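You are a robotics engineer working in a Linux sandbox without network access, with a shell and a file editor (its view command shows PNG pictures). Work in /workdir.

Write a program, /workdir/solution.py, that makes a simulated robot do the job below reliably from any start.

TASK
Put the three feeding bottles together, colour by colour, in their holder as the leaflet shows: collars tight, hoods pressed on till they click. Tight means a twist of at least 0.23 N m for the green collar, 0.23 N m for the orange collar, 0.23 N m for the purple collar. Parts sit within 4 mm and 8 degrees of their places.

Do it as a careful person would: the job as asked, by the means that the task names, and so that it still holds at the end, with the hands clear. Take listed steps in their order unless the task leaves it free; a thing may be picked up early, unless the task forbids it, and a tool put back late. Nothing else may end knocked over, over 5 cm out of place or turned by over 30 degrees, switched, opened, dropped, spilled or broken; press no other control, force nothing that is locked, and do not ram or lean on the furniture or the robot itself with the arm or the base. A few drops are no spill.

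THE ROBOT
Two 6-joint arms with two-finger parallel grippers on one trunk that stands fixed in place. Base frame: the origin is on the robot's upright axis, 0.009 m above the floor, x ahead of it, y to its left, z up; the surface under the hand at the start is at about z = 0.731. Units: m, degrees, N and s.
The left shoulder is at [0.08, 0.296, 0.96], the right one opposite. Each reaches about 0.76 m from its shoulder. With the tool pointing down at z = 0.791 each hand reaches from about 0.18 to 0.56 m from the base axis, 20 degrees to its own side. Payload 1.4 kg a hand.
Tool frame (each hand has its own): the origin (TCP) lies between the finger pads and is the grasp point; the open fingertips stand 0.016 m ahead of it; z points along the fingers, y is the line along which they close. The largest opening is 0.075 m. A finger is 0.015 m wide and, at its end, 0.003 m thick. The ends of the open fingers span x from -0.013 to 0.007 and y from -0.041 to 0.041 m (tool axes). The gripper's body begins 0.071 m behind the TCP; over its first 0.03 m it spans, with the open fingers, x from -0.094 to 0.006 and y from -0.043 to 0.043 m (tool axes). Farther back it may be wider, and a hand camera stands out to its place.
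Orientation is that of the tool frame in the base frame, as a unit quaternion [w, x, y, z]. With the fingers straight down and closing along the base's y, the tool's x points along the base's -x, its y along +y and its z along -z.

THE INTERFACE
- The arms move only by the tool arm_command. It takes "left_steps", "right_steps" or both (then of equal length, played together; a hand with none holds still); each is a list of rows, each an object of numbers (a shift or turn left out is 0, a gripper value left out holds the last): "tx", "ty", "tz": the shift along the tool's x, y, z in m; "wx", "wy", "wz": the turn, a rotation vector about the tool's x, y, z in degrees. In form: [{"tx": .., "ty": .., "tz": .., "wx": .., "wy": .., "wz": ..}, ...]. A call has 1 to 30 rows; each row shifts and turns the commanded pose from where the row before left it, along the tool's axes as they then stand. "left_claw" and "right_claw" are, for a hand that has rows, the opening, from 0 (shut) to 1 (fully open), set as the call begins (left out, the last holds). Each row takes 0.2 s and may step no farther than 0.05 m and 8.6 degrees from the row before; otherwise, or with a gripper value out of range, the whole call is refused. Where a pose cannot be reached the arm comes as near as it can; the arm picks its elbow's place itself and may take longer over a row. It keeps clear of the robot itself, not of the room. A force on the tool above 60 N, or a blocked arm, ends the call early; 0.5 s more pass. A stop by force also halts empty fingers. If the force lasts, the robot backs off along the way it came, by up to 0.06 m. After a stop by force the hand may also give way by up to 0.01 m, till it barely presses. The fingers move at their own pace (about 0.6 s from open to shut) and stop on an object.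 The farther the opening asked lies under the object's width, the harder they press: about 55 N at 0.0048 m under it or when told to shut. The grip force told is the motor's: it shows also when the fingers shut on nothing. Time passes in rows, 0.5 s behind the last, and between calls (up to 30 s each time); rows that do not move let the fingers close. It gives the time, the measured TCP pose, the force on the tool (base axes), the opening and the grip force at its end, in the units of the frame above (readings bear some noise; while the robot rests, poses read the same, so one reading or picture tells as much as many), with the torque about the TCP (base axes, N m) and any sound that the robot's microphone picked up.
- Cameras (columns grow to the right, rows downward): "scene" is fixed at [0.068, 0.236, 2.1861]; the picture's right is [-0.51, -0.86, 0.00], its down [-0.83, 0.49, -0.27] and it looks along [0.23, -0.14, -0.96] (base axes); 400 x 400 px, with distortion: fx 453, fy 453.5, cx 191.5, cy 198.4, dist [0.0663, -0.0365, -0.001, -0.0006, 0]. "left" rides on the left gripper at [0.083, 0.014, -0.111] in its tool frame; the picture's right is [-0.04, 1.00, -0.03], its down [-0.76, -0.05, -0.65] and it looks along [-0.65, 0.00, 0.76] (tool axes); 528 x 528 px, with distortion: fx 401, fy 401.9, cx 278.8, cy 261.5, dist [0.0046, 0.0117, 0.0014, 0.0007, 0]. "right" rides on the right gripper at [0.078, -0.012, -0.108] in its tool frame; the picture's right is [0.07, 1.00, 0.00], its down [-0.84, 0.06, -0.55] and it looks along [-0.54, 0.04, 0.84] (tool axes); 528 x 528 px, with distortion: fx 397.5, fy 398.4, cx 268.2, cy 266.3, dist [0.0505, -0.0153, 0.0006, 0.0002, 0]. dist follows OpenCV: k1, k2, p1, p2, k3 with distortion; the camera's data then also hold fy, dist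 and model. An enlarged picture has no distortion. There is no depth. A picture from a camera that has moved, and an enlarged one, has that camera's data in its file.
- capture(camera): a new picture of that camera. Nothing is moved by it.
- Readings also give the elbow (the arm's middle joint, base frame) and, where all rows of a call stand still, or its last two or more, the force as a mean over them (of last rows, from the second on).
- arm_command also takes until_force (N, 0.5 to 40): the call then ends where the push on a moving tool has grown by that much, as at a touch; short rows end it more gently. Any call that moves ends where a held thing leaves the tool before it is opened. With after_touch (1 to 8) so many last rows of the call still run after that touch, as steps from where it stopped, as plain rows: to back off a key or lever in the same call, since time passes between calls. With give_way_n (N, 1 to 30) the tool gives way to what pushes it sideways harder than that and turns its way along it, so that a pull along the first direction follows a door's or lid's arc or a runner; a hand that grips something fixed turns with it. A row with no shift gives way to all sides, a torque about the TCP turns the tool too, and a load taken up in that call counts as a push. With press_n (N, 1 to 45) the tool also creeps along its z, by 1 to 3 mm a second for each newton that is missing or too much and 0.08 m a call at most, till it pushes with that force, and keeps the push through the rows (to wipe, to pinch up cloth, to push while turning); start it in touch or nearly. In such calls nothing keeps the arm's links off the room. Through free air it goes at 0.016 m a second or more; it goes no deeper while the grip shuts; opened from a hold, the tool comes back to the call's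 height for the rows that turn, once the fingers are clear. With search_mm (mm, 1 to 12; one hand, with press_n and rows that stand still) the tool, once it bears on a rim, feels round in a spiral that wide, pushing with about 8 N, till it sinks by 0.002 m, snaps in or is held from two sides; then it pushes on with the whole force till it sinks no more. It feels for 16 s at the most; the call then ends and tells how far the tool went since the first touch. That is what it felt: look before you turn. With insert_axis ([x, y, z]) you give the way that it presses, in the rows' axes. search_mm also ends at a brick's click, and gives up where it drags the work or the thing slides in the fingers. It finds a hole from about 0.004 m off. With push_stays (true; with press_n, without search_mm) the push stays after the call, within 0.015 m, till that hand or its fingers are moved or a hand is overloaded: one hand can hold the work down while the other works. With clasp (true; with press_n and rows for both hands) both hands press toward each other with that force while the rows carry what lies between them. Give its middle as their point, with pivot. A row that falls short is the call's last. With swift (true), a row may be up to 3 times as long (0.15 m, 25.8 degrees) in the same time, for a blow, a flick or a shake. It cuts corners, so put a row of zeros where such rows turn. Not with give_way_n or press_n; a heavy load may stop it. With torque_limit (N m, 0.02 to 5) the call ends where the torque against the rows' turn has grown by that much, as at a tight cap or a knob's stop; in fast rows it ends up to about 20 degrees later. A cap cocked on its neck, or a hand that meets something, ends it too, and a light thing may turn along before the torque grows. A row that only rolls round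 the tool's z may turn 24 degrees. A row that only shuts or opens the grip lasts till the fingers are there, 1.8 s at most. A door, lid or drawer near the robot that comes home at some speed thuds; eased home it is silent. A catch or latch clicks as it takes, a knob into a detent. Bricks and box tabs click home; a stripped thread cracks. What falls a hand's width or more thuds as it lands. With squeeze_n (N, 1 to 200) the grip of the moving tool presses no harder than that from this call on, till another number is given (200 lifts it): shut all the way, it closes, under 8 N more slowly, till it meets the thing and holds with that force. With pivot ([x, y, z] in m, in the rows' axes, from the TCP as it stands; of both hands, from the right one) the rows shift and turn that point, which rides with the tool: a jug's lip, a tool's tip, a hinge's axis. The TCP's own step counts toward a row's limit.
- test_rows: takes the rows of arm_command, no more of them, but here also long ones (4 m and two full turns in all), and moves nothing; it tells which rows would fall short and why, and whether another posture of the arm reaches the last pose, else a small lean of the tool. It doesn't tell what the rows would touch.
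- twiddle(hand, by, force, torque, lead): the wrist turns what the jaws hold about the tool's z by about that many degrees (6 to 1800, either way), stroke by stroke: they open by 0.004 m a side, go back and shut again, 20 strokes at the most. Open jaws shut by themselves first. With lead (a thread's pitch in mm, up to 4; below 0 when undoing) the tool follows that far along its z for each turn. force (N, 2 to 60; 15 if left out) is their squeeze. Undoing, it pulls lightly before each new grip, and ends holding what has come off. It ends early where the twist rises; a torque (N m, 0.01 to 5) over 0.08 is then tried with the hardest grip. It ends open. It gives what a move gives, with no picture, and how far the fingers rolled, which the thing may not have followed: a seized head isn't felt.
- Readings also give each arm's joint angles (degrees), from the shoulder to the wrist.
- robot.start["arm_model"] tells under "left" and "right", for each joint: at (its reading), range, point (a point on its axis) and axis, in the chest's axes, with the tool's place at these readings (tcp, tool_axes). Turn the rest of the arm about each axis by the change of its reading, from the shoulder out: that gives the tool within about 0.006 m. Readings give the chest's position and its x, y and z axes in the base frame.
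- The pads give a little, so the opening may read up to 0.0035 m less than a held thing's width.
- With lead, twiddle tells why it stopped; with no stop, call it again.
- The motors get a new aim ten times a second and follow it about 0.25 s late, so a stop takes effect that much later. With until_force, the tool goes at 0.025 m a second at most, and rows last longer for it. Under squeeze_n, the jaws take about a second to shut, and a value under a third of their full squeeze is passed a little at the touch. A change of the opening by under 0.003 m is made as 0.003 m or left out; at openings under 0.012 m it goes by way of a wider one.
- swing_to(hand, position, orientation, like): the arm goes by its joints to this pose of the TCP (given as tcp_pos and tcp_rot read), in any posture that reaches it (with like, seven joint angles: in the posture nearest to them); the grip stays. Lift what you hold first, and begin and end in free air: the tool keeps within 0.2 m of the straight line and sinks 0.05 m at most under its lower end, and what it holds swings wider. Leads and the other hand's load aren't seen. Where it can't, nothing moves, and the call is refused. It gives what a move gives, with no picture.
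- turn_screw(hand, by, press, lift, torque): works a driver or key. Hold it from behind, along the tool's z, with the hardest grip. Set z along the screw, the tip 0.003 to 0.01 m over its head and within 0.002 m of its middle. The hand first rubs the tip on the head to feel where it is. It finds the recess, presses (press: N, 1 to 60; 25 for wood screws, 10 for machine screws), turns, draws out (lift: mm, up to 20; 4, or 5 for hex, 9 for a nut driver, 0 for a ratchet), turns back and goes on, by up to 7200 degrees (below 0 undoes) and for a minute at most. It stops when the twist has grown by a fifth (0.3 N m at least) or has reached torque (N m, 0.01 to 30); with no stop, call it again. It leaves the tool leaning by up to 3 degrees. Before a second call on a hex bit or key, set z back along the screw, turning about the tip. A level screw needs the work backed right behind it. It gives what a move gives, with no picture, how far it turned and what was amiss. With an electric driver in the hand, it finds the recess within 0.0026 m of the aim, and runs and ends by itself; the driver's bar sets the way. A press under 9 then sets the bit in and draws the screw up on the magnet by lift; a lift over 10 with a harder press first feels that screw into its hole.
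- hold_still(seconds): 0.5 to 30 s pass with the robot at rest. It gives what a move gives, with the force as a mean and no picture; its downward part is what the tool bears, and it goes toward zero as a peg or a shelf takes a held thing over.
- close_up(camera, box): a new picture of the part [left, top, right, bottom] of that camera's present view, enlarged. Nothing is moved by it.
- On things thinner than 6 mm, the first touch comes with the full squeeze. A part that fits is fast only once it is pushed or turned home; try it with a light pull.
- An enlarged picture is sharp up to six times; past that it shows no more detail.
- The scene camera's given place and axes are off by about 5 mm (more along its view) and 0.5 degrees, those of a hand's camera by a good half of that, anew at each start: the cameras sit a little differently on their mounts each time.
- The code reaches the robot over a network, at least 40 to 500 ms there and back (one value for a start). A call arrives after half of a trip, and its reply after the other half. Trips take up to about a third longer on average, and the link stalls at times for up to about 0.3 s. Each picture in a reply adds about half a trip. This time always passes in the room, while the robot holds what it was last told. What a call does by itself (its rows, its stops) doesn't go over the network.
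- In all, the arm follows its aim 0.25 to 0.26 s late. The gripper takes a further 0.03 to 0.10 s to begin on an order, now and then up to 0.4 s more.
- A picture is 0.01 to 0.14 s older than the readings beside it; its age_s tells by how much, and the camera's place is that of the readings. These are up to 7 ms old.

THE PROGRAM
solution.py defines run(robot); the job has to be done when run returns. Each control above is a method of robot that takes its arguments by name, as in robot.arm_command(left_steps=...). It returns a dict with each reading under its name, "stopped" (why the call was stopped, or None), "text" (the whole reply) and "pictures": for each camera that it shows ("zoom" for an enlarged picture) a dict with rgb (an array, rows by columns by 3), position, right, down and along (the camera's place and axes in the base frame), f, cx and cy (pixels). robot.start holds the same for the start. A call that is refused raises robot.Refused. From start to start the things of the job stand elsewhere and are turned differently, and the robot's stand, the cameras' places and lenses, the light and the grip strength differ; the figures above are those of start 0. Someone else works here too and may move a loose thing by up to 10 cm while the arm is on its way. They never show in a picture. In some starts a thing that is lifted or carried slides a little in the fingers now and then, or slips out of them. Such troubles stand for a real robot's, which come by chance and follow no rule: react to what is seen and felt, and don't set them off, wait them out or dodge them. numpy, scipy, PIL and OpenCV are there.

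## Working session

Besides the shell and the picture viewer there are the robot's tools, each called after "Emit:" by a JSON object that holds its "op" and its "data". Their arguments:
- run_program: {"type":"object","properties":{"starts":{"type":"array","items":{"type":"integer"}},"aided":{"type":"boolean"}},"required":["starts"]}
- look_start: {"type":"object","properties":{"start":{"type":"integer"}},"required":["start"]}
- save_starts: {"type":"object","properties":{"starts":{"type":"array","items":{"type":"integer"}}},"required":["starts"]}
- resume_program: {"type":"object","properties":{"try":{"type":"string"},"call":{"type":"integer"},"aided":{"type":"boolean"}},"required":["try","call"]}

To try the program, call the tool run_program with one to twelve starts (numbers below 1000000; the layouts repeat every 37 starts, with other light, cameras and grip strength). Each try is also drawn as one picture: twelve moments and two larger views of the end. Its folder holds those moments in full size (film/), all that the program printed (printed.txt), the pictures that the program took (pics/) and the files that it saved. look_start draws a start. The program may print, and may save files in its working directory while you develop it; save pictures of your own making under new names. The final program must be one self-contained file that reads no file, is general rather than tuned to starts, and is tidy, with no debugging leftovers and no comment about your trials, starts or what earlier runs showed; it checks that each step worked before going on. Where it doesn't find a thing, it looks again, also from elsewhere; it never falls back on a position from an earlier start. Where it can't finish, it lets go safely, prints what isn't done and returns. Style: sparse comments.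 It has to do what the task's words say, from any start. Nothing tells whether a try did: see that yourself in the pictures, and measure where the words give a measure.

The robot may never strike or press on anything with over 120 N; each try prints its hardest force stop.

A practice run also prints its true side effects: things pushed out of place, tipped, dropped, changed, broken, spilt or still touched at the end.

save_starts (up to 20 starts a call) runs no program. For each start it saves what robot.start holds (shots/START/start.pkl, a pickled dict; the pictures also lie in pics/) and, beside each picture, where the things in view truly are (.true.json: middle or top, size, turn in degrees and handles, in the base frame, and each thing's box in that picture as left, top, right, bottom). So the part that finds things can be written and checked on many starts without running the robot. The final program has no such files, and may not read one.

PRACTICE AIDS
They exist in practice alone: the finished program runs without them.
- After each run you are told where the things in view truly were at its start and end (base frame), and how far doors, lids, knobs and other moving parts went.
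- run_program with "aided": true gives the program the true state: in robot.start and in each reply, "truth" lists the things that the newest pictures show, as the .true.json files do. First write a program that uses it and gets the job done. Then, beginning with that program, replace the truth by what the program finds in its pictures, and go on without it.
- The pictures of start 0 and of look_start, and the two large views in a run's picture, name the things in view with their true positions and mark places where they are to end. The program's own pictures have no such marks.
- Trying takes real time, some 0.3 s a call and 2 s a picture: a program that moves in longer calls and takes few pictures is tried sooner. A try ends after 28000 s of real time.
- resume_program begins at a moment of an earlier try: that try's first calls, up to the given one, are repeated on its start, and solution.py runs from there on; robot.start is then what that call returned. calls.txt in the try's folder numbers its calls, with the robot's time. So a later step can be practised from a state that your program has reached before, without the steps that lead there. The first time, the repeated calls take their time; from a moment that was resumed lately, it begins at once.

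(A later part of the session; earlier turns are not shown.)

```bash
cd /workdir; sed -n 1,520p src/f_job.py
```

```text
# ---------------------------------------------------------------- handling

# Where and how hard a part is gripped, the height of its seat, the way down to it, and how proud it may stand there.
Handling = namedtuple("Handling", "height width squeeze seat way proud")
HOW = {"bottle": Handling(0.092, 0.0382, 35, 0.0, 0.032, 0.006),
       "nipple": Handling(0.0205, 0.0256, 8, 0.096, 0.016, 0.0022),
       "collar": Handling(0.0105, 0.0484, 200, 0.0935, 0.054, 0.004),
       "hood": Handling(0.025, 0.0481, 200, 0.1024, 0.045, 0.0023),
       CLOSED: Handling(0.0975, 0.0484, 200, 0.0, 0.032, 0.006)}
SCREWED_DOWN, PITCH, THREAD = 0.088, 0.004, 570
TIGHT = 0.23


def pinch(tilt, height=0.0):
    """The pose in the tool frame of something upright that is gripped at a height, the fingers leaning by tilt."""
    return inv(pose(UP * height, attitude(0, tilt * DEG)) @ pose(-PAD))


def centred(T):
    """A held thing's pose, brought into the plane midway between the fingers."""
    return pose(T[:3, 3] * [1, 0, 1], rot(swing(T[:3, 2], unit(T[:3, 2] * [1, 0, 1]))) @ T[:3, :3])


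class Handler(Cell):
    """Takes parts up and puts them down."""

    def grip(self, thing, tilt):
        return pinch(tilt, HOW[thing.kind].height * self.world.scale)

    def gape(self, thing):
        return min(OPEN, HOW[thing.kind].width * self.world.scale + 0.022)

    def stances(self, arm, thing, held, p, hover, turns):
        """Tool poses that have a held thing upright at p, with their joints' room and their clearance."""
        bearing = np.arctan2(*(p - arm.base)[1::-1])
        lead = np.arctan2(*inv(held)[1::-1, 1]) - np.pi / 2
        T = np.array([pose(p, rot(UP * (bearing + a * DEG - lead))) @ inv(held) for a in turns])
        above = np.array([pose(UP * h) @ T for h in (0, hover / 2, hover)])
        ignore = [t for t in self.world.things if t is thing or flat(t.p, p) < 0.022]
        return (T, slack(arm.cal.joints(above)).min(0) / DEG,
                self.clearance(arm, above, self.gape(thing), ignore).min(0))

    def stance(self, arm, thing, held, p, turns=np.arange(-100, 101, 10)):
        T, room, gap = self.stances(arm, thing, held, p, 0.06, turns)
        cost = (turns / 50) ** 2 + (np.maximum(14 - room, 0) / 5) ** 2 + (np.maximum(0.012 - gap, 0) / 0.003) ** 2
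        cost[(room < 0) | (gap < -0.002)] = np.inf
        best = np.argmin(cost + self.whim(len(cost)))
        return cost[best], T[best]

    def plan(self, thing, start, end):
        """The cost, arm and grip of the easiest way to take a thing from one place to another."""
        options = []
        for arm in self.arms:
            for tilt in range(-25, 56, 5):
                held = self.grip(thing, tilt)
                cost = (tilt / 20) ** 2 + self.stance(arm, thing, held, start)[0]
                options.append((cost + (self.stance(arm, thing, held, end)[0] if cost < np.inf else 0), arm, held))
        return min(options, key=lambda o: o[0] + self.whim())

    def hover(self, arm, thing, held, p, height, **choice):
        """Goes over the place p, and gives the attitude in which the held thing would stand there."""
        cost, T = self.stance(arm, thing, held, p, **choice)
        log('hover', arm.name, thing, p, cost, arm.cal.joints(T) / DEG)  #DEV
        if cost == np.inf:
            raise Trouble(f"the {arm.name} arm can't get there with the {thing}")
        self.park(arm.partner)
        self.go(arm, pose(UP * (height + 0.02)) @ T, None if arm.load else self.gape(thing))
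        arm.glide(pose(UP * height) @ T, 0.008)
        return (T @ held)[:3, :3]

    def rise(self, arm, height):
        arm.glide(pose(UP * height) @ arm.tool, 0.012)

    def shut(self, arm, thing):
        least, most = (-0.012, -0.0005) if thing.kind == "nipple" else (-0.004, 0.004)
        for _ in range(2):
            arm.jaws(0, HOW[thing.kind].squeeze)
            st(arm, f'shut {HOW[thing.kind].width * self.world.scale:.4f}')  #DEV
            if least < arm.opening - HOW[thing.kind].width * self.world.scale < most:
                return
        raise Trouble(f"the {thing} wasn't gripped right")

    def take(self, arm, thing, T):
        """Goes down to the tool pose T, follows the thing by one more look, grips it and lifts it."""
        was = thing.p
        arm.glide(pose(UP * 0.008) @ T, 0.006, opening=self.gape(thing))
        self.look(arm)
        log('take', (thing.p - was) * 1000, (arm.tool - T)[:3, 3] * 1000)  #DEV
        if flat(thing.p, was) > 0.008:
            raise Trouble(f"the {thing} has moved")
        arm.settle(pose(thing.p - was) @ T)
        self.world.loosen([thing])
        self.shut(arm, thing)
        arm.load = Load(thing, centred(inv(arm.tool) @ thing.T))
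        self.snap(arm); keep(self, arm, thing, arm.load.T)  #DEV
        self.world.remove(thing)
        for stack in self.stacks:
            if thing in stack:
                stack.remove(thing)
        self.rise(arm, 0.045)

    def pick(self, arm, thing, held):
        height = (thing.shape.height - HOW[thing.kind].height) * self.world.scale + 0.025
        R = self.hover(arm, thing, held, thing.p, height)
        self.look(arm)
        stack = next((s for s in self.stacks if thing in s), None)
        if not self.sight(arm, stack or [thing]):
            if not stack:
                self.world.remove(thing)
            raise Trouble(f"the {thing} isn't where it was")
        self.take(arm, thing, pose(thing.p, R) @ inv(held))

    def regard_load(self, arm, view):
        """Sees how the thing now lies in the fingers."""
        thing, was, mount, s = arm.load.thing, arm.load.T, arm.cal.mount, self.world.scale
        keep(self, arm, thing, was)  #DEV
        soft = thing.kind == "nipple"
        picture = view.picture.squashed(mount[1, :3], np.clip(arm.opening / HOW[thing.kind].width / s, 0.75, 1) if soft else 1)

        def fitted(down, turn):
            T = inv(mount) @ turned(was, np.array([0, turn * DEG, 0]), PAD) @ pose(-UP * down)
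            T[:3, 3] = np.linalg.solve(picture.warp, T[:3, 3]) / s
            match = picture.fit(thing.shape, None, T, lean=0.01 if soft else 0.05)
            return match.quality, mount @ pose(picture.warp @ match.T[:3, 3] * s, match.T[:3, :3])

        quality, T = fitted(0, 0)
        log('held', thing, quality, (T[:3, 3] - was[:3, 3]) * 1000, swing(was[:3, 2], T[:3, 2]) / DEG)  #DEV
        if quality < 0.65:
            best = max((fitted(down, turn) for down in np.arange(-0.003, 0.022, 0.002)
                        for turn in ((0,) if soft else (0, -8, 8))), key=lambda f: f[0])
            quality, T = best if best[0] > quality + 0.12 else (quality, T)
            log('held search', best[0], (best[1][:3, 3] - was[:3, 3]) * 1000, swing(was[:3, 2], best[1][:3, 2]) / DEG)  #DEV
        if soft or thing.kind == "hood" and T[:3, 2] @ was[:3, 2] > np.cos(4 * DEG):
            # The size of a squashed or glossy thing tells little of its distance, so only the line of sight counts.
            middle, axis = apply(T, thing.shape.middle), was[:3, 2]
            normal = unit(np.cross([0, 1, 0], middle - mount[:3, 3]))
            off = normal @ (middle - apply(was, thing.shape.middle))
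            slid = off / (normal @ axis)
            T = pose(axis * slid if slid < -0.0022 else normal * np.clip(off, -0.001, 0.001)) @ was
            log('held soft', off * 1000, slid * 1000)  #DEV
        if quality > (0.3 if soft else 0.45):
            arm.load = Load(thing, centred(T))

    def release(self, arm, gape):
        thing = arm.load.thing
        arm.load = None
        arm.jaws(gape)
        self.rise(arm, thing.shape.height - HOW[thing.kind].height + (0.05 if thing.kind == "collar" else 0.025))

    def spots(self):
        """Places on the bare table between the trays, as free as there are."""
        bench, z = self.world.bench[:3, :3], self.world.height(TABLE)
        places = [np.r_[(self.aisle + bench @ [ahead, aside, 0])[:2], z]
                  for ahead in (0, -0.025, -0.05) for aside in (0, -0.04, 0.04)]
        room = [min(flat(p, t.middle) for t in self.world.things) for p in places]
        return [p for p, r in zip(places, room) if r >= min(0.09, max(room))]

    def set_down(self, arm, p, level, held, **choice):
        thing = arm.load.thing
        T = pose(p, self.hover(arm, thing, held, p, 0.024, **choice)) @ inv(held)
        arm.stoop(T, held[:3, 3], 0.018)
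        arm.relax()
        self.world.put(thing, T @ arm.load.T, level)
        self.release(arm, self.gape(thing))

    def put_away(self, arm):
        """Sets the load down on the table, or back on its tray."""
        self.regard_load(arm, self.snap(arm))
        thing, held = arm.load.thing, arm.load.T
        places = [(p, TABLE) for p in self.spots()] + [(thing.p, TRAY)] * (thing.level == TRAY)
        cost, p, level = min(((self.stance(arm, thing, held, p)[0], p, level) for p, level in places), key=lambda o: o[0])
        if cost < np.inf:
            self.set_down(arm, p, level, held)
        else:
            self.tip_up(arm)

    def stand_up(self, thing):
        """Takes a thing that leans or lies, with the fingers as nearly along its axis as can be, and tips it up."""
        point, axis, options = apply(thing.T, UP * HOW[thing.kind].height * self.world.scale), thing.R[:, 2], []
        for arm in self.arms:
            turns = np.arange(-104, 105, 4)
            headings = np.arctan2(*(point - arm.base)[1::-1]) + turns * DEG
            square = np.abs(np.cos(headings) * axis[1] - np.sin(headings) * axis[0]) < 0.08
            for tilt in range(-45, 46, 3):
                for turn in turns[square][::1 + square.sum() // 8]:
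                    cost, T = self.stance(arm, thing, pinch(tilt), point, np.array([turn]))
                    options.append((0.5 * cost + np.arccos(-T[:3, 2] @ axis) / DEG, arm, tilt, turn))
        _, arm, tilt, turn = min(options, key=lambda o: o[0])
        log('stand up', thing, axis, arm.name, tilt, turn, _)  #DEV
        R = self.hover(arm, thing, pinch(tilt), point, 0.05, turns=np.array([turn]))
        was = thing.p
        self.look(arm)
        try:
            self.take(arm, thing, pose(point + thing.p - was, R) @ inv(pinch(tilt)))
        finally:
            self.world.remove(thing)
        self.tip_up(arm)

    def tip_up(self, arm):
        """Sets the load down as upright as the wrist allows, or else lying sideways, where it is easier to take."""
        thing, H, s, options = arm.load.thing, arm.load.T, self.world.scale, []
        turns, p = np.array([-90, -75, 75, 90]), self.spots()[0]
        for tilt in range(-81, 82, 3):
            A = attitude(0, tilt * DEG)
            R = A @ H[:3, :3]
            held = pinch(tilt, thing.shape.depth(R) * s - A[2] @ (apply(H, thing.shape.middle * s) - PAD))
            for choice in ({"turns": turns}, {})[:1 + (R[2, 2] > 0.9)]:
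                cost = self.stance(arm, thing, held, p, **choice)[0]
                options.append((0.3 * cost + np.arccos(np.clip(R[2, 2], -1, 1)) / DEG, held, choice))
        _, held, choice = min(options, key=lambda o: o[0])
        log('tip up', _, np.arccos((inv(held) @ H)[2, 2]) / DEG)  #DEV
        try:
            self.set_down(arm, p, None, held, **choice)
        finally:
            self.world.remove(thing)
        self.hunt(thing)


# ---------------------------------------------------------------- the job

STEPS = ("its bottle isn't in the holder", "its nipple isn't on", "its collar isn't on", "its collar isn't tight",
         "its collar isn't screwed down", "its hood isn't on")


def stage(stack):
    top = stack[-1]
    return {"ring": 0, "bottle": 1, "nipple": 2, "collar": 4, CLOSED: 5 if top.fast else 3, "hood": 6}[top.kind]


class Job(Handler):
    """Builds a stack of parts in each ring of the holder."""

    def seat(self, stack, thing):
        return stack[0].p + UP * HOW[thing.kind].seat * self.world.scale

    def wanted(self, stack):
        """The loose parts that could go on a stack next."""
        kind = {0: "bottle", 1: "nipple", 2: "collar", 5: "hood"}.get(stage(stack))
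        return [t for t in self.parts.get(kind, ()) if t.colour in ("cream", stack[0].colour)
                and not any(t in s for s in self.stacks)]

    def fetch(self, stack):
        """Takes up the next part for a stack; if one arm can't do it all, it first goes by way of the table."""
        thing = min(self.wanted(stack), key=lambda t: (flat(t.p, stack[0].p) > 0.04, flat(t.p, self.left.base)))
        for _ in range(3):
            if thing.R[2, 2] < 1:
                self.stand_up(thing)
        if thing.R[2, 2] < 1:
            raise Trouble(f"the {thing} can't be stood up")
        end = self.seat(stack, thing)
        cost, arm, held = self.plan(thing, thing.p, end)
        log('plan', thing, cost)  #DEV
        if cost > 9:
            ways = [(self.plan(thing, thing.p, p), self.plan(thing, p, end), p) for p in self.spots()]
            first, second, p = min(ways, key=lambda w: w[0][0] + w[1][0])
            log('relay', first[0], second[0], p)  #DEV
            if max(first[0], second[0]) + 3 < cost:
                _, arm, held = first
                self.pick(arm, thing, held)
                self.set_down(arm, p, TABLE, arm.load.T)
                self.look(arm)
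                cost, arm, held = self.plan(thing, thing.p, end)
        self.pick(arm, thing, held)
        return arm

    def misfit(self, view, thing):
        """How well a part is seen on its stack, and how far it is off sideways, in height and in lean."""
        others = view.others(thing)
        match = max((view.picture.fit(thing.shape, colour, view.seen(pose(UP * up) @ thing.T), others, 0.05)
                     for colour in (None, thing.colour) for up in (0, 0.003, -0.003)), key=lambda m: m.quality)
        T, eye = view.placed(match.T), view.camera[:3, 3]
        middle = apply(T, thing.shape.middle)
        sight = unit(middle - eye)
        aside, up, _ = np.linalg.solve(np.c_[unit(np.cross(UP, sight)), UP, sight], middle - thing.middle)
        log('misfit', thing, match.quality, match.shown, np.array([aside, up, _]) * 1000, swing(UP, T[:3, 2]) / DEG)  #DEV
        return match.quality, abs(aside), up, np.arccos(min(T[2, 2], 1))

    def sits(self, view, thing):
        """How much a view speaks for (above 0) or against a part's sitting right on its stack."""
        quality, aside, up, lean = self.misfit(view, thing)
        right = aside < 0.003 and abs(up) < (0.004 if thing.kind in ("collar", "hood") else 0.0025) and lean < 6 * DEG
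        return quality - 0.58 if right else -0.15

    def glances(self, stack):
        """Views of a stack from several sides."""
        for turn, tilt in ((0, 20), (40, 10), (-40, 10), (0, 0)):
            arm = self.viewer(stack[0].p)
            if self.visit(arm, (stack[:2][-1].middle + stack[-1].middle) / 2, 0.24, turn, tilt):
                yield self.look(arm)

    def add(self, stack, thing):
        self.world.mount(thing, stack[0], HOW[thing.kind].seat * self.world.scale)
        stack.append(thing)
        self.world.loosen([s[0] for s in self.stacks])

    def lay_in(self, arm, T):
        """Lays a nipple into a bottle's mouth without pushing it; tells whether it went in."""
        inside = arm.stoop(T, arm.load.T[:3, 3], 0.015) < HOW["nipple"].proud
        arm.relax()
        return inside

    def push_in(self, arm, T):
        """Works a part down into its place with a light push; tells whether it went in."""
        how, p = HOW[arm.load.thing.kind], (T @ arm.load.T)[:3, 3]
        above = pose(UP * how.way * self.world.scale) @ T
        arm.glide(above)
        arm.settle(above, 0.002, 2)
        arm.settle(pose(UP * min(0.022, how.way / 2)) @ T, tries=1)
        arm.glide(T, 0.002)
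        for size in (0, 0.002, 0.004):
            ring = [size * np.array([np.cos(a), np.sin(a), 0]) for a in np.arange(12 if size else 0) * 0.9]
            path = [arm.aim_for(pose(d) @ T, -4 * UP, p) for d in ring + [np.zeros(3)]]
            arm.follow(arm.shaken(arm.ramp(path[0], 3) + path[1:]))
            st(arm, f'push {size}', T)  #DEV
            if (arm.tool @ arm.load.T)[2, 3] < p[2] + how.proud:
                return True
        arm.relax()
        return False

    def hook_on(self, arm, T):
        """Hooks a tilted hood over the collar's edge and rights it, which centres it; tells whether it went on."""
        p, near = (T @ arm.load.T)[:3, 3], np.cross(UP, T[:3, 1])

        def at(shift, lean, up=0.0):
            return pose(near * shift + UP * up) @ turned(T, np.cross(UP, near) * lean * DEG, p)

        arm.glide(at(0, 0, 0.04))
        arm.glide(at(0.0025, 11, 0.015))
        arm.settle(at(0.0025, 11, 0.015), tries=3, point=arm.load.T[:3, 3])
        marks = [(0.0025, 11, 0.015), (0.0025, 11, 0), (-0.006, 11, 0), (-0.004, 0, 0), (0, 0, 0)]
        for start, end, force in zip(marks, marks[1:], (1, 1, 2, 4)):
            arm.follow(arm.shaken([arm.aim_for(at(*x), -force * UP, p) for x in np.linspace(start, end, 10)]))
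            st(arm, 'hook', at(*end))  #DEV
        return (arm.tool @ arm.load.T)[2, 3] < p[2] + HOW["hood"].proud

    def lower(self, arm, stack):
        """Brings the load down on a stack, and gives the tool's pose there."""
        thing = arm.load.thing
        height = HOW[thing.kind].way * self.world.scale + 0.008
        R = self.hover(arm, thing, arm.load.T, self.seat(stack, thing), height)
        side = arm.tool[:3, 1] * [1, 1, 0]
        for out, aside in ((0, 0), (-1.5, 0), (1.5, 0), (0, 2), (0, -2))[:5 if thing.kind == "nipple" else 2]:
            self.regard_load(arm, self.look(arm))
            if not self.sight(arm, stack if stack[1:] else sum(self.stacks, []) + stack):
                raise Trouble(f"the place for the {thing} isn't where it was")
            T = pose(self.seat(stack, thing) + (out * np.cross(side, UP) + aside * side) / 1000, R) @ inv(arm.load.T)
            if {"nipple": self.lay_in, "hood": self.hook_on}.get(thing.kind, self.push_in)(arm, T):
                return T
            self.snap(arm); brief(thing.kind[-6:], stack[0].colour + ' feed')  #DEV
            arm.follow(arm.ramp(arm.aim_for(pose(UP * 0.015) @ arm.tool), 4))
            arm.glide(pose(UP * height) @ T, 0.008)
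        raise Trouble(f"the {thing} doesn't go down into its place")

    def press_home(self, arm, T):
        arm.jaws(0)
        for force in (10, 16, 24, 32, 40, 48):
            arm.follow(arm.ramp(arm.pressing(T, force), 4))
            st(arm, f'press {force}', T)  #DEV
            if arm.clicked:
                break
        arm.follow(arm.ramp(arm.pressing(T, 3), 5))
        return arm.clicked

    def install(self, stack):
        arm = next((a for a in self.arms if a.load), None) or self.fetch(stack)
        thing, arm.clicked = arm.load.thing, False
        T = self.lower(arm, stack)
        if thing.kind == "hood":
            thing.fast = self.press_home(arm, T)
        if thing.kind != "nipple":
            arm.glide(T)
        self.add(stack, thing)
        self.release(arm, max(0.06, self.gape(thing)))
        if self.sits(self.look(arm), thing) < 0:
            raise Trouble(f"the {thing} doesn't seem to sit right")
        brief(thing.kind if thing.kind == 'nipple' else str(thing), stack[0].colour + ' feed', 'holder')  #DEV

    def wrench_plan(self, collar, p):
        """The arm, grip and range of turns that suit screwing at p."""
        options, turns = [], np.arange(-60, 61, 5)
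        for arm in self.arms:
            for tilt in range(0, 51, 5):
                held = self.grip(collar, tilt)
                _, room, gap = self.stances(arm, collar, held, p, 0.01, turns)
                entry = self.stance(arm, collar, held, p)[0] < np.inf
                ok = np.r_[False, (room > 8) & (gap > 0.002) & entry, False]
                for i, j in np.flatnonzero(np.diff(ok)).reshape(-1, 2):
                    cost = ((tilt - 10) / 15) ** 2 + 200 / (turns[j - 1] - turns[i] + 1) + 30 * flat(p, arm.base)
                    options += [(cost, arm, held, turns[j - 1], turns[i])] * int(j - i > 4)
        if not options:
            raise Trouble(f"the {collar} is out of reach")
        return min(options, key=lambda o: o[0])[1:]

    def screw_down(self, stack):
        """Runs a collar down stroke by stroke, pressing so that the bottle doesn't turn along."""
        world, (ring, bottle, nipple, collar) = self.world, stack
        rise = UP * (SCREWED_DOWN - 0.001) * world.scale
        arm, held, first, last = self.wrench_plan(collar, ring.p + rise)
        log('wrench', arm.name, first, last, flat(bottle.p, arm.base))  #DEV
        self.hover(arm, collar, held, ring.p + rise, 0.065)
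        self.look(arm)
        if not self.sight(arm, stack):
            raise Trouble(f"the {bottle} isn't where it was")
        stroke = self.stances(arm, collar, held, ring.p + rise, 0, np.linspace(first, last, (first - last) // 8 + 2))[0]
        arm.glide(pose(UP * 0.03) @ stroke[0], 0.006)
        for total in range(0, THREAD, first - last - 3):
            if total:
                arm.follow(arm.shaken([arm.aim_for(T) for T in stroke[-2::-1]]))
            arm.settle(stroke[0], 0.002)
            self.shut(arm, collar)
            path = [arm.pressing(T, 18 + 5 * min(self.troubles, 3)) for T in stroke]
            arm.follow(arm.ramp(path[0], 3) + path[1:] + path[-1:])
            st(arm, 'stroke', stroke[-1])  #DEV
            arm.follow(arm.ramp(arm.pressing(stroke[-1], 2), 4))
            arm.glide(stroke[-1])
            arm.jaws(self.gape(collar))
            collar.rise = max(SCREWED_DOWN, collar.rise / world.scale - PITCH * (first - last) / 360) * world.scale
        self.rise(arm, 0.065)
        world.loosen([s[0] for s in self.stacks])
        sights = (self.misfit(view, collar) for view in self.glances(stack))
        proud = next((up for quality, _, up, _ in sights if quality > 0.6), 0.0055)
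        brief(str(collar), collar.colour + ' feed', 'holder')  #DEV
        if proud > 0.002:
            collar.rise += proud
            raise Trouble(f"the {collar} hasn't run down")
        for part in (collar, nipple, bottle):
            world.remove(part)
            stack.remove(part)
        self.parts["collar"].remove(collar)
        self.parts["nipple"].remove(nipple)
        bottle.kind = CLOSED
        log('closed', bottle.colour)  #DEV
        self.add(stack, bottle)

    def tighten(self, stack):
        """Lifts a bottle by its collar and twists that tight, while the other hand holds the body."""
        bottle = stack[1]
        _, arm, held = self.plan(bottle, bottle.p, bottle.p)
        helper = arm.partner
        self.pick(arm, bottle, held)
        place = [0.34 - 0.015 * (self.troubles % 3), arm.side * 0.03, self.world.height(TABLE) + 0.205]
        S = pose(place, rot([-arm.side * 38 * DEG, 0, 0]))
        hold = S @ pose(UP * 0.022, attitude(arm.side * 90 * DEG, 100 * DEG)) @ pose(-PAD)
        lead = np.arctan2(*inv(arm.load.T)[1::-1, 1]) - np.pi / 2

        def at(turn):
            return S @ pose(R=rot(UP * ((turn - arm.side * 20) * DEG - lead))) @ inv(arm.load.T)

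        self.go(arm, at(25))
        self.regard_load(arm, self.snap(arm))
        arm.settle(at(25), 0.002)
        self.go(helper, hold @ pose(-UP * 0.07), OPEN)
        try:
            helper.glide(hold, 0.006)
            helper.settle(hold, 0.002)
            self.snap(helper); brief(bottle.colour)  #DEV
            self.shut(helper, bottle)
            bottle.fast = self.wring(arm, helper, at, S[:3, 2])
            self.snap(helper); brief(bottle.colour)  #DEV
        finally:
            with suppress(Trouble):
                arm.jaws(0)
            helper.jaws(OPEN)
            helper.glide(hold @ pose(-UP * 0.07), 0.012)
            self.park(helper)
        self.install(stack)
        if not bottle.fast:
            raise Trouble(f"the {bottle.colour} collar doesn't get tight")

    def wring(self, arm, helper, at, axis):
        """Twists till both hands feel well over the tight torque, taking a new grip where the wrist runs out."""
        for _ in range(8):
            turn, twists = 25, [0]
            while turn > -24 and twists[-1] < 1.6 * TIGHT:
                turn -= 3.5 if twists[-1] < 0.1 else 1.5
                path = arm.ramp(arm.aim_for(at(turn)), 2)
                arm.follow(path + path[-1:] * 2)
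                twists.append(min(arm.moment @ axis, -helper.moment @ axis))
                log('wring', turn, arm.moment @ axis, -helper.moment @ axis)  #DEV
            arm.relax()
            if twists[-1] >= 1.6 * TIGHT or min(twists[-4:]) > 1.2 * TIGHT:
                return True
            arm.jaws(self.gape(arm.load.thing))
            arm.follow(arm.shaken([arm.aim_for(at(x)) for x in np.linspace(turn, 25, 8)]))
            arm.settle(at(25), 0.002)
            self.shut(arm, arm.load.thing)
        return False

    def inspect(self, stack):
        """Looks a stack over: finds it again if it has been moved, and strikes off what doesn't sit right."""
        world, ring, seen = self.world, stack[0], set()
        for hunted in (False, True):
            belief = 0
            for view in self.glances(stack):
                seen |= set(stack) & set(view.matches)
                belief += max(self.sits(view, stack[-1]), -0.15)
                if belief > 0.12:
                    break
            if belief > 0 or stack[-1] in seen and stack[-1].fast:
                return
            if seen or hunted:
                break
            for thing in stack:
                world.remove(thing)
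            self.hunt(ring, [(t.shape, t.rise) for t in stack[1:]])
            for thing in stack[1:]:
                world.mount(thing, ring, thing.rise)
        for thing in stack[-1 if seen - {ring} else 1:]:
            world.remove(thing)
            stack.remove(thing)

    def free_hands(self):
        """Notes what has slipped out, and lifts the hands clear."""
        world = self.world
        for arm in self.arms:
            with suppress(Trouble):
                arm.relax()
            if arm.load and arm.opening < 0.004:
                st(arm, 'recover'); self.snap(arm); brief(arm.load.thing.kind[-6:])  #DEV
                world.put(arm.load.thing, arm.tool @ arm.load.T)
```

```bash
cd /workdir; sed -n 520,600p src/f_job.py; cat src/d_arm.py
```

```text
                world.put(arm.load.thing, arm.tool @ arm.load.T)
                world.remove(arm.load.thing)
                arm.load = None
            if arm.tool[2, 3] < world.height(TRAY) + 0.16:
                if not arm.load:
                    arm.jaws(max(0.05, min(OPEN, arm.opening + 0.02)))
                self.rise(arm, 0.06)

    def recover(self):
        """Empties the hands, checks the stacks and finds whatever has gone astray."""
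        self.free_hands()
        for stack in self.stacks:
            self.inspect(stack)
        for arm in self.arms:
            if arm.load:
                self.put_away(arm)
        for thing in self.lost([t for kind in KINDS for t in self.parts[kind]]):
            self.hunt(thing)
            for stack in self.stacks:
                off = np.linalg.norm((thing.p - self.seat(stack, thing)) * [1, 1, 1.4])
                if thing in self.wanted(stack) and thing.R[2, 2] > np.cos(6 * DEG) and off < 0.0035:
                    self.add(stack, thing)

    def assemble(self):
        """Takes the step that is most behind, till a last look shows all three bottles done."""
        unsure, best = bool(self.lost(sum(self.parts.values(), []))), 0
        while self.troubles < 7:
            try:
                if unsure:
                    self.recover()
                stack = min(self.stacks, key=stage)
                if stage(stack) == len(STEPS):
                    return
                {3: self.tighten, 4: self.screw_down}.get(stage(stack), self.install)(stack)
                unsure = min(map(stage, self.stacks)) == len(STEPS)
                progress = sum({3: 4, 4: 3}.get(stage(s), stage(s)) for s in self.stacks)
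                if progress > best:
                    self.troubles, best = 0, progress
                if len(set(map(stage, self.stacks))) == 1: checkpoint(self, f's{stage(stack)}')  #DEV
            except Trouble as trouble:
                print(f"{trouble}; looking again")
                self.troubles, unsure = self.troubles + 1, True
                log('TROUBLE', trouble); checkpoint(self, 'trouble')  #DEV

    def finish(self):
        """Lets go of everything, gets the hands clear and tells what isn't done."""
        with suppress(Trouble):
            self.free_hands()
        for arm in self.arms:
            with suppress(Trouble):
                if arm.load:
                    self.put_away(arm)
                self.park(arm)
        for stack in self.stacks:
            print(f"{stack[0].colour}: " + ("done" if stage(stack) == len(STEPS) else "not done, " + STEPS[stage(stack)]))


def run(robot):
    job = Job(robot)
    try:
        job.survey()
        report(job); checkpoint(job, 'survey')  #DEV
        job.assemble()
    except Trouble as trouble:
        print(trouble)
    job.finish()
# ---------------------------------------------------------------- moving an arm

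OPEN = 0.075
PAD = np.array([0.0, 0.0, 0.008])
STIFFNESS = np.array([80.0, 80, 80, 10, 10, 10])
SHAKE = np.array([0.7, 0.75, -1.2, 1.1, -1.1, -1.1]) * DEG
FADE = np.linspace(2.7, 1.4, 9)
SPARE = np.array([20, 5, 13, 1.5, 2.5, 2.5]) * DEG


class Arm:
    """Drives one arm along joint paths and keeps track of where it is aimed."""

    def __init__(self, robot, name):
        self.robot, self.name, self.side = robot, name, 1 if name == "left" else -1
        start = robot.start
        points = start["arm_model"][name]["point"]
        self.base = np.r_[points[0][:2], points[1][2]] + start["chest position"]
        self.note(start)
        self.cal = Calibration(self.base, inv(self.tcp(self.read)) @ camera_pose(start["pictures"][name]))
        self.aim, self.sent = self.read, self.tcp(self.read)
        self.droop, self.play = np.array([0, 0.1, 0.1, 0.1, 0, 0]) * DEG, np.zeros(6)
        self.partner, self.load, self.clicked = None, None, False

    def tcp(self, q):
        return chain(self.base, q)[0]

    def note(self, reply):
        w, x, y, z = reply[self.name + "_tcp_rot"]
        self.read = inverse(self.base, pose(reply[self.name + "_tcp_pos"], Rotation.from_quat([x, y, z, w]).as_matrix()))
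        self.opening = reply[self.name + "_gripper_width"]
        self.force, self.moment = np.array(reply[self.name + "_force"]), np.array(reply[self.name + "_moment"])
        self.reply = reply
        return reply

    @property
    def tool(self):
        return self.cal.tool(self.read + self.play)

    def aim_for(self, T, force=np.zeros(3), at=np.zeros(3)):
        """The joint aim at which the soft arm truly has the pose T while it exerts a force at a point."""
        q = self.cal.joints(T) - self.play
        wrench = np.r_[force, np.cross(at - T[:3, 3], force)]
        return q - self.droop + jacobian(self.base, q + self.cal.offsets(q)).T @ wrench / STIFFNESS

    def pressing(self, T, force, most=0.21):
        """The aim for pressing down with the pads at T: as hard as asked, or as the soft joints allow."""
        at = T[:3, 3]
        lever = (at - chain(self.base, self.cal.joints(T))[1][3]) * [1, 1, 0]
        way = unit(lever) * np.clip(3 * (np.linalg.norm(lever) - 0.04), 0, 0.14) - UP
        give = np.linalg.norm((self.tcp(self.aim_for(T, force * way, at)) - self.tcp(self.aim_for(T)))[:3, 3])
        return self.aim_for(T, force * way * min(1, most / give), apply(T, PAD))

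    def ramp(self, q, rows):
        return [self.aim + (q - self.aim) * (i + 1) / rows for i in range(rows)]

    def rows(self, path):
        """Rows for a path, rounded as the robot takes them, and the pose that they end in."""
        T, steps = self.sent, []
        for q in path:
            D = inv(T) @ self.tcp(q)
            steps.append(np.r_[D[:3, 3].round(4), (rotvec(D[:3, :3]) / DEG).round(2)])
            T = T @ pose(steps[-1][:3], rot(steps[-1][3:] * DEG))
        long = (np.linalg.norm(np.reshape(steps, (-1, 2, 3)), axis=2) > [0.049, 8.5]).any()
        rows = [dict(zip(("tx", "ty", "tz", "wx", "wy", "wz"), map(float, s))) for s in steps]
        return {self.name + "_steps": rows}, {"swift": True} if long else {}, T

    def allowed(self, path):
        picks = np.unique(np.linspace(0, len(path) - 1, 30).round().astype(int))
        return "fall short" not in self.robot.test_rows(**self.rows([path[i] for i in picks])[0])["text"]

    def follow(self, path, opening=None, **options):
        if opening is not None:
            options[self.name + "_claw"] = float(np.clip(opening / OPEN, 0, 1))
        path = np.clip(path, LOW - SPARE, HIGH + SPARE)
        for i in range(0, len(path), 30):
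            rows, pace, end = self.rows(path[i:i + 30])
            try:
                reply = self.partner.note(self.note(self.robot.arm_command(**rows, **pace, **options)))
            except self.robot.Refused as refusal:
                raise Trouble(f"a move was refused ({refusal})") from None
            self.aim, self.sent = path[i:i + 30][-1], end
            sounds = " ".join(line for line in reply["text"].split("\n") if line.startswith("heard"))
            self.clicked |= "snap" in sounds or "click" in sounds
            if reply["stopped"] or "out of reach" in reply["text"]:
                self.anchor()
                self.partner.anchor()
                if self.load and "left the tool" in reply["text"]:
                    raise Trouble(f"the {self.load.thing} slipped out of the {self.name} hand")
                raise Trouble(f"the {self.name} arm was stopped ({reply['stopped'] or 'out of reach'})")
        return reply

    def anchor(self):
        """Makes the aim known again by setting it to where the arm is."""
        self.aim, self.sent = self.read, self.tcp(self.read)
        x, y, z, w = Rotation.from_matrix(self.sent[:3, :3]).as_quat()
        with suppress(self.robot.Refused):
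            self.note(self.robot.swing_to(hand=self.name, position=self.sent[:3, 3].tolist(), orientation=[w, x, y, z]))

    def eased(self, a, b, pace=1.0):
        """A joint path from a to b that starts and ends gently."""
        twist = jacobian(self.base, (a + b) / 2) @ (b - a)
        need = max(np.linalg.norm(twist[:3]) / 0.03, np.linalg.norm(twist[3:]) / (5.3 * DEG), np.abs(b - a).max() / (8 * DEG))
        n = int(need / pace) + 2
        return [a + (b - a) * (1 - np.cos(np.pi * i / n)) / 2 for i in range(1, n + 1)]

    def travel(self, path, **options):
        self.play = self.play * np.exp(-(np.linalg.norm(path[-1] - self.aim) / (60 * DEG)) ** 2)
        self.follow(path, **options)

    def friction(self, q):
        """About how far each joint's aim must lead before the joint follows."""
        return SHAKE + np.eye(6)[1] * abs(gravity_torque(self.base, q)[1]) * 0.09 * DEG

    def shaken(self, path):
        """Wiggles each joint along the path and fades out at its end, so that friction doesn't hold it aside."""
        size, sizes = self.friction(path[-1]), np.r_[[2.5] * len(path), FADE, 0]
        return [q + size * k * (-1) ** i for i, (q, k) in enumerate(zip(path + path[-1:] * 10, sizes))]

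    def glide(self, T, step=0.004, **options):
        """Goes straight and exactly to the true pose T."""
        A = self.cal.tool(self.aim + self.droop + self.play)
        way, w = T[:3, 3] - A[:3, 3], rotvec(T[:3, :3] @ A[:3, :3].T)
        n = min(int(max(np.linalg.norm(way) / step, np.linalg.norm(w) / (2 * DEG))) + 1, 20)
        self.follow(self.shaken([self.aim_for(pose(A[:3, 3] + way * i / n, rot(w * i / n) @ A[:3, :3]))
                                 for i in range(1, n + 1)]), **options)

    def settle(self, T, tolerance=0.0012, tries=6, point=PAD, weights=np.diag([1, 1, 0.6])):
        """Comes to rest at T in free air, and learns how far the joints droop."""
        for i in range(tries):
            if np.linalg.norm(weights @ (apply(self.tool, point) - apply(T, point))) < tolerance * (0.85 + 0.15 * i):
                break
            self.glide(T)
            self.droop = np.clip(0.7 * self.droop + 0.3 * (self.read - self.aim), -0.4 * DEG, 0.5 * DEG)
            log('settle', weights @ (apply(self.tool, point) - apply(T, point)) * 1000, (self.read - self.aim) / DEG)  #DEV

    def stoop(self, T, point, height):
        """Comes lightly down on T by the shoulder alone, while friction holds the other joints where they settled.

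        Gives how far a point in the tool frame stays above its goal."""
        q, shoulder, goal = self.cal.joints(T), np.eye(6)[1] * DEG, apply(T, point)
        way = apply(self.cal.tool(q - shoulder), point) - apply(self.cal.tool(q), point)
        above = self.cal.tool(q - shoulder * height / way[2])
        self.glide(above)
        self.settle(above, 0.001, 7, point, np.eye(3) - np.outer(way / way[2] - 0.15 * UP, UP))
        for beyond in (-0.002, 0.0005, 0.001) + (0.0015,) * 5:
            left = apply(self.tool, point)[2] - goal[2]
            spare = (1.65 * self.friction(q) - self.aim + self.read)[1] / DEG
            if left < 0.001 or spare < 0.1:
                break
            path = self.ramp(self.aim + shoulder * min((left + beyond) / way[2], spare + 0.2), int(left / 0.003) + 2)
            self.follow(path + path[-1:])
            log('stoop', (apply(self.tool, point) - goal) * 1000, (self.aim - self.read) / DEG, self.force)  #DEV
        return apply(self.tool, point)[2] - goal[2]

    def relax(self):
        self.follow(self.ramp(self.read - self.droop, 3))

    def jaws(self, opening, squeeze=200):
        self.follow([self.aim] * 2, opening, squeeze_n=squeeze)


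# ---------------------------------------------------------------- keeping clear

FINGER_BALLS = np.array([(4, 13, 3), (-4, 13, 3), (4, 0, 6), (-15, 0, 6), (2, -18, 11), (-15, -18, 11),
                         (-33, -18, 11), (0, -36, 17), (-25, -36, 17), (-50, -36, 15), (-3, -55, 23),
                         (-30, -55, 23), (-58, -55, 23), (-85, -58, 22)]) / 1000
BODY_BALLS = np.array([(x, y, -85, 21) for x in (-10, -44, -78) for y in (-32, 0, 32)]
                      + [(-44, 0, -120, 36), (-44, 0, -166, 45), (15, 0, -118, 12), (38, 0, -118, 14),
                         (60, 0, -118, 16), (88, 0, -115, 25)]) / 1000
BEAM = np.array([[-0.2, -0.435, 0.795], [0.168, 0.435, 0.853]])


def hand_balls(opening):
    x, z, thick = FINGER_BALLS.T
    return np.vstack([np.c_[x, side * (opening + thick) / 2, z, thick / 2] for side in (1, -1)] + [BODY_BALLS])


def arm_balls(base, q):
    """Balls round the forearm and wrist for one or many postures."""
    yaw, upper, fore, wrist = np.moveaxis(np.cumsum((q - ZERO)[..., :4] * [0, 1, 1, 1], -1) + q[..., :1] * [1, 0, 0, 0], -1, 0)

    def link(x, z, pitch):
        r = x * np.cos(pitch) + z * np.sin(pitch)
        return np.stack([r * np.cos(yaw), r * np.sin(yaw), z * np.cos(pitch) - x * np.sin(pitch), 0 * r], -1)

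    elbow = np.r_[base, 0.045] + link(LINKS[1, 0], 0, 0 * yaw) + link(0, LINKS[2, 2], upper)
    reach = link(LINKS[3, 0], LINKS[3, 2], fore)
    return np.stack([elbow + reach * k / 4 for k in range(5)] + [elbow + reach + link(0.06, -0.074, wrist)], -2)


def box_gap(X, low, high):
    d = np.maximum(low - X, X - high)
    return np.linalg.norm(np.maximum(d, 0), axis=-1) + np.minimum(d.max(-1), 0)


def gaps(world, balls, ignore=()):
    """How far each ball (x, y, z, radius) is from the trays, the things and the leaflet."""
    X, s = balls[..., :3], world.scale
    gap = X[..., 2] - world.height(TRAY) - np.where(balls[..., 3] > 0.006, 0.012, -0.008)
    for t in world.things:
        if t not in ignore:
            x = apply(inv(t.T), X)
            rz = np.stack([np.hypot(x[..., 0], x[..., 1]), x[..., 2]], -1)
            gap = np.minimum(gap, box_gap(rz, [-1, 0], [t.shape.radius * s, t.shape.height * s]))
    if world.bench is not None:
        ahead, aside, up = np.moveaxis(apply(inv(world.bench), X), -1, 0)
        gap = np.minimum(gap, np.max([(0.13 + 0.5 * up - ahead) * 0.9, np.abs(aside) - 0.25, up - 0.28], 0))
    return gap - balls[..., 3]
```

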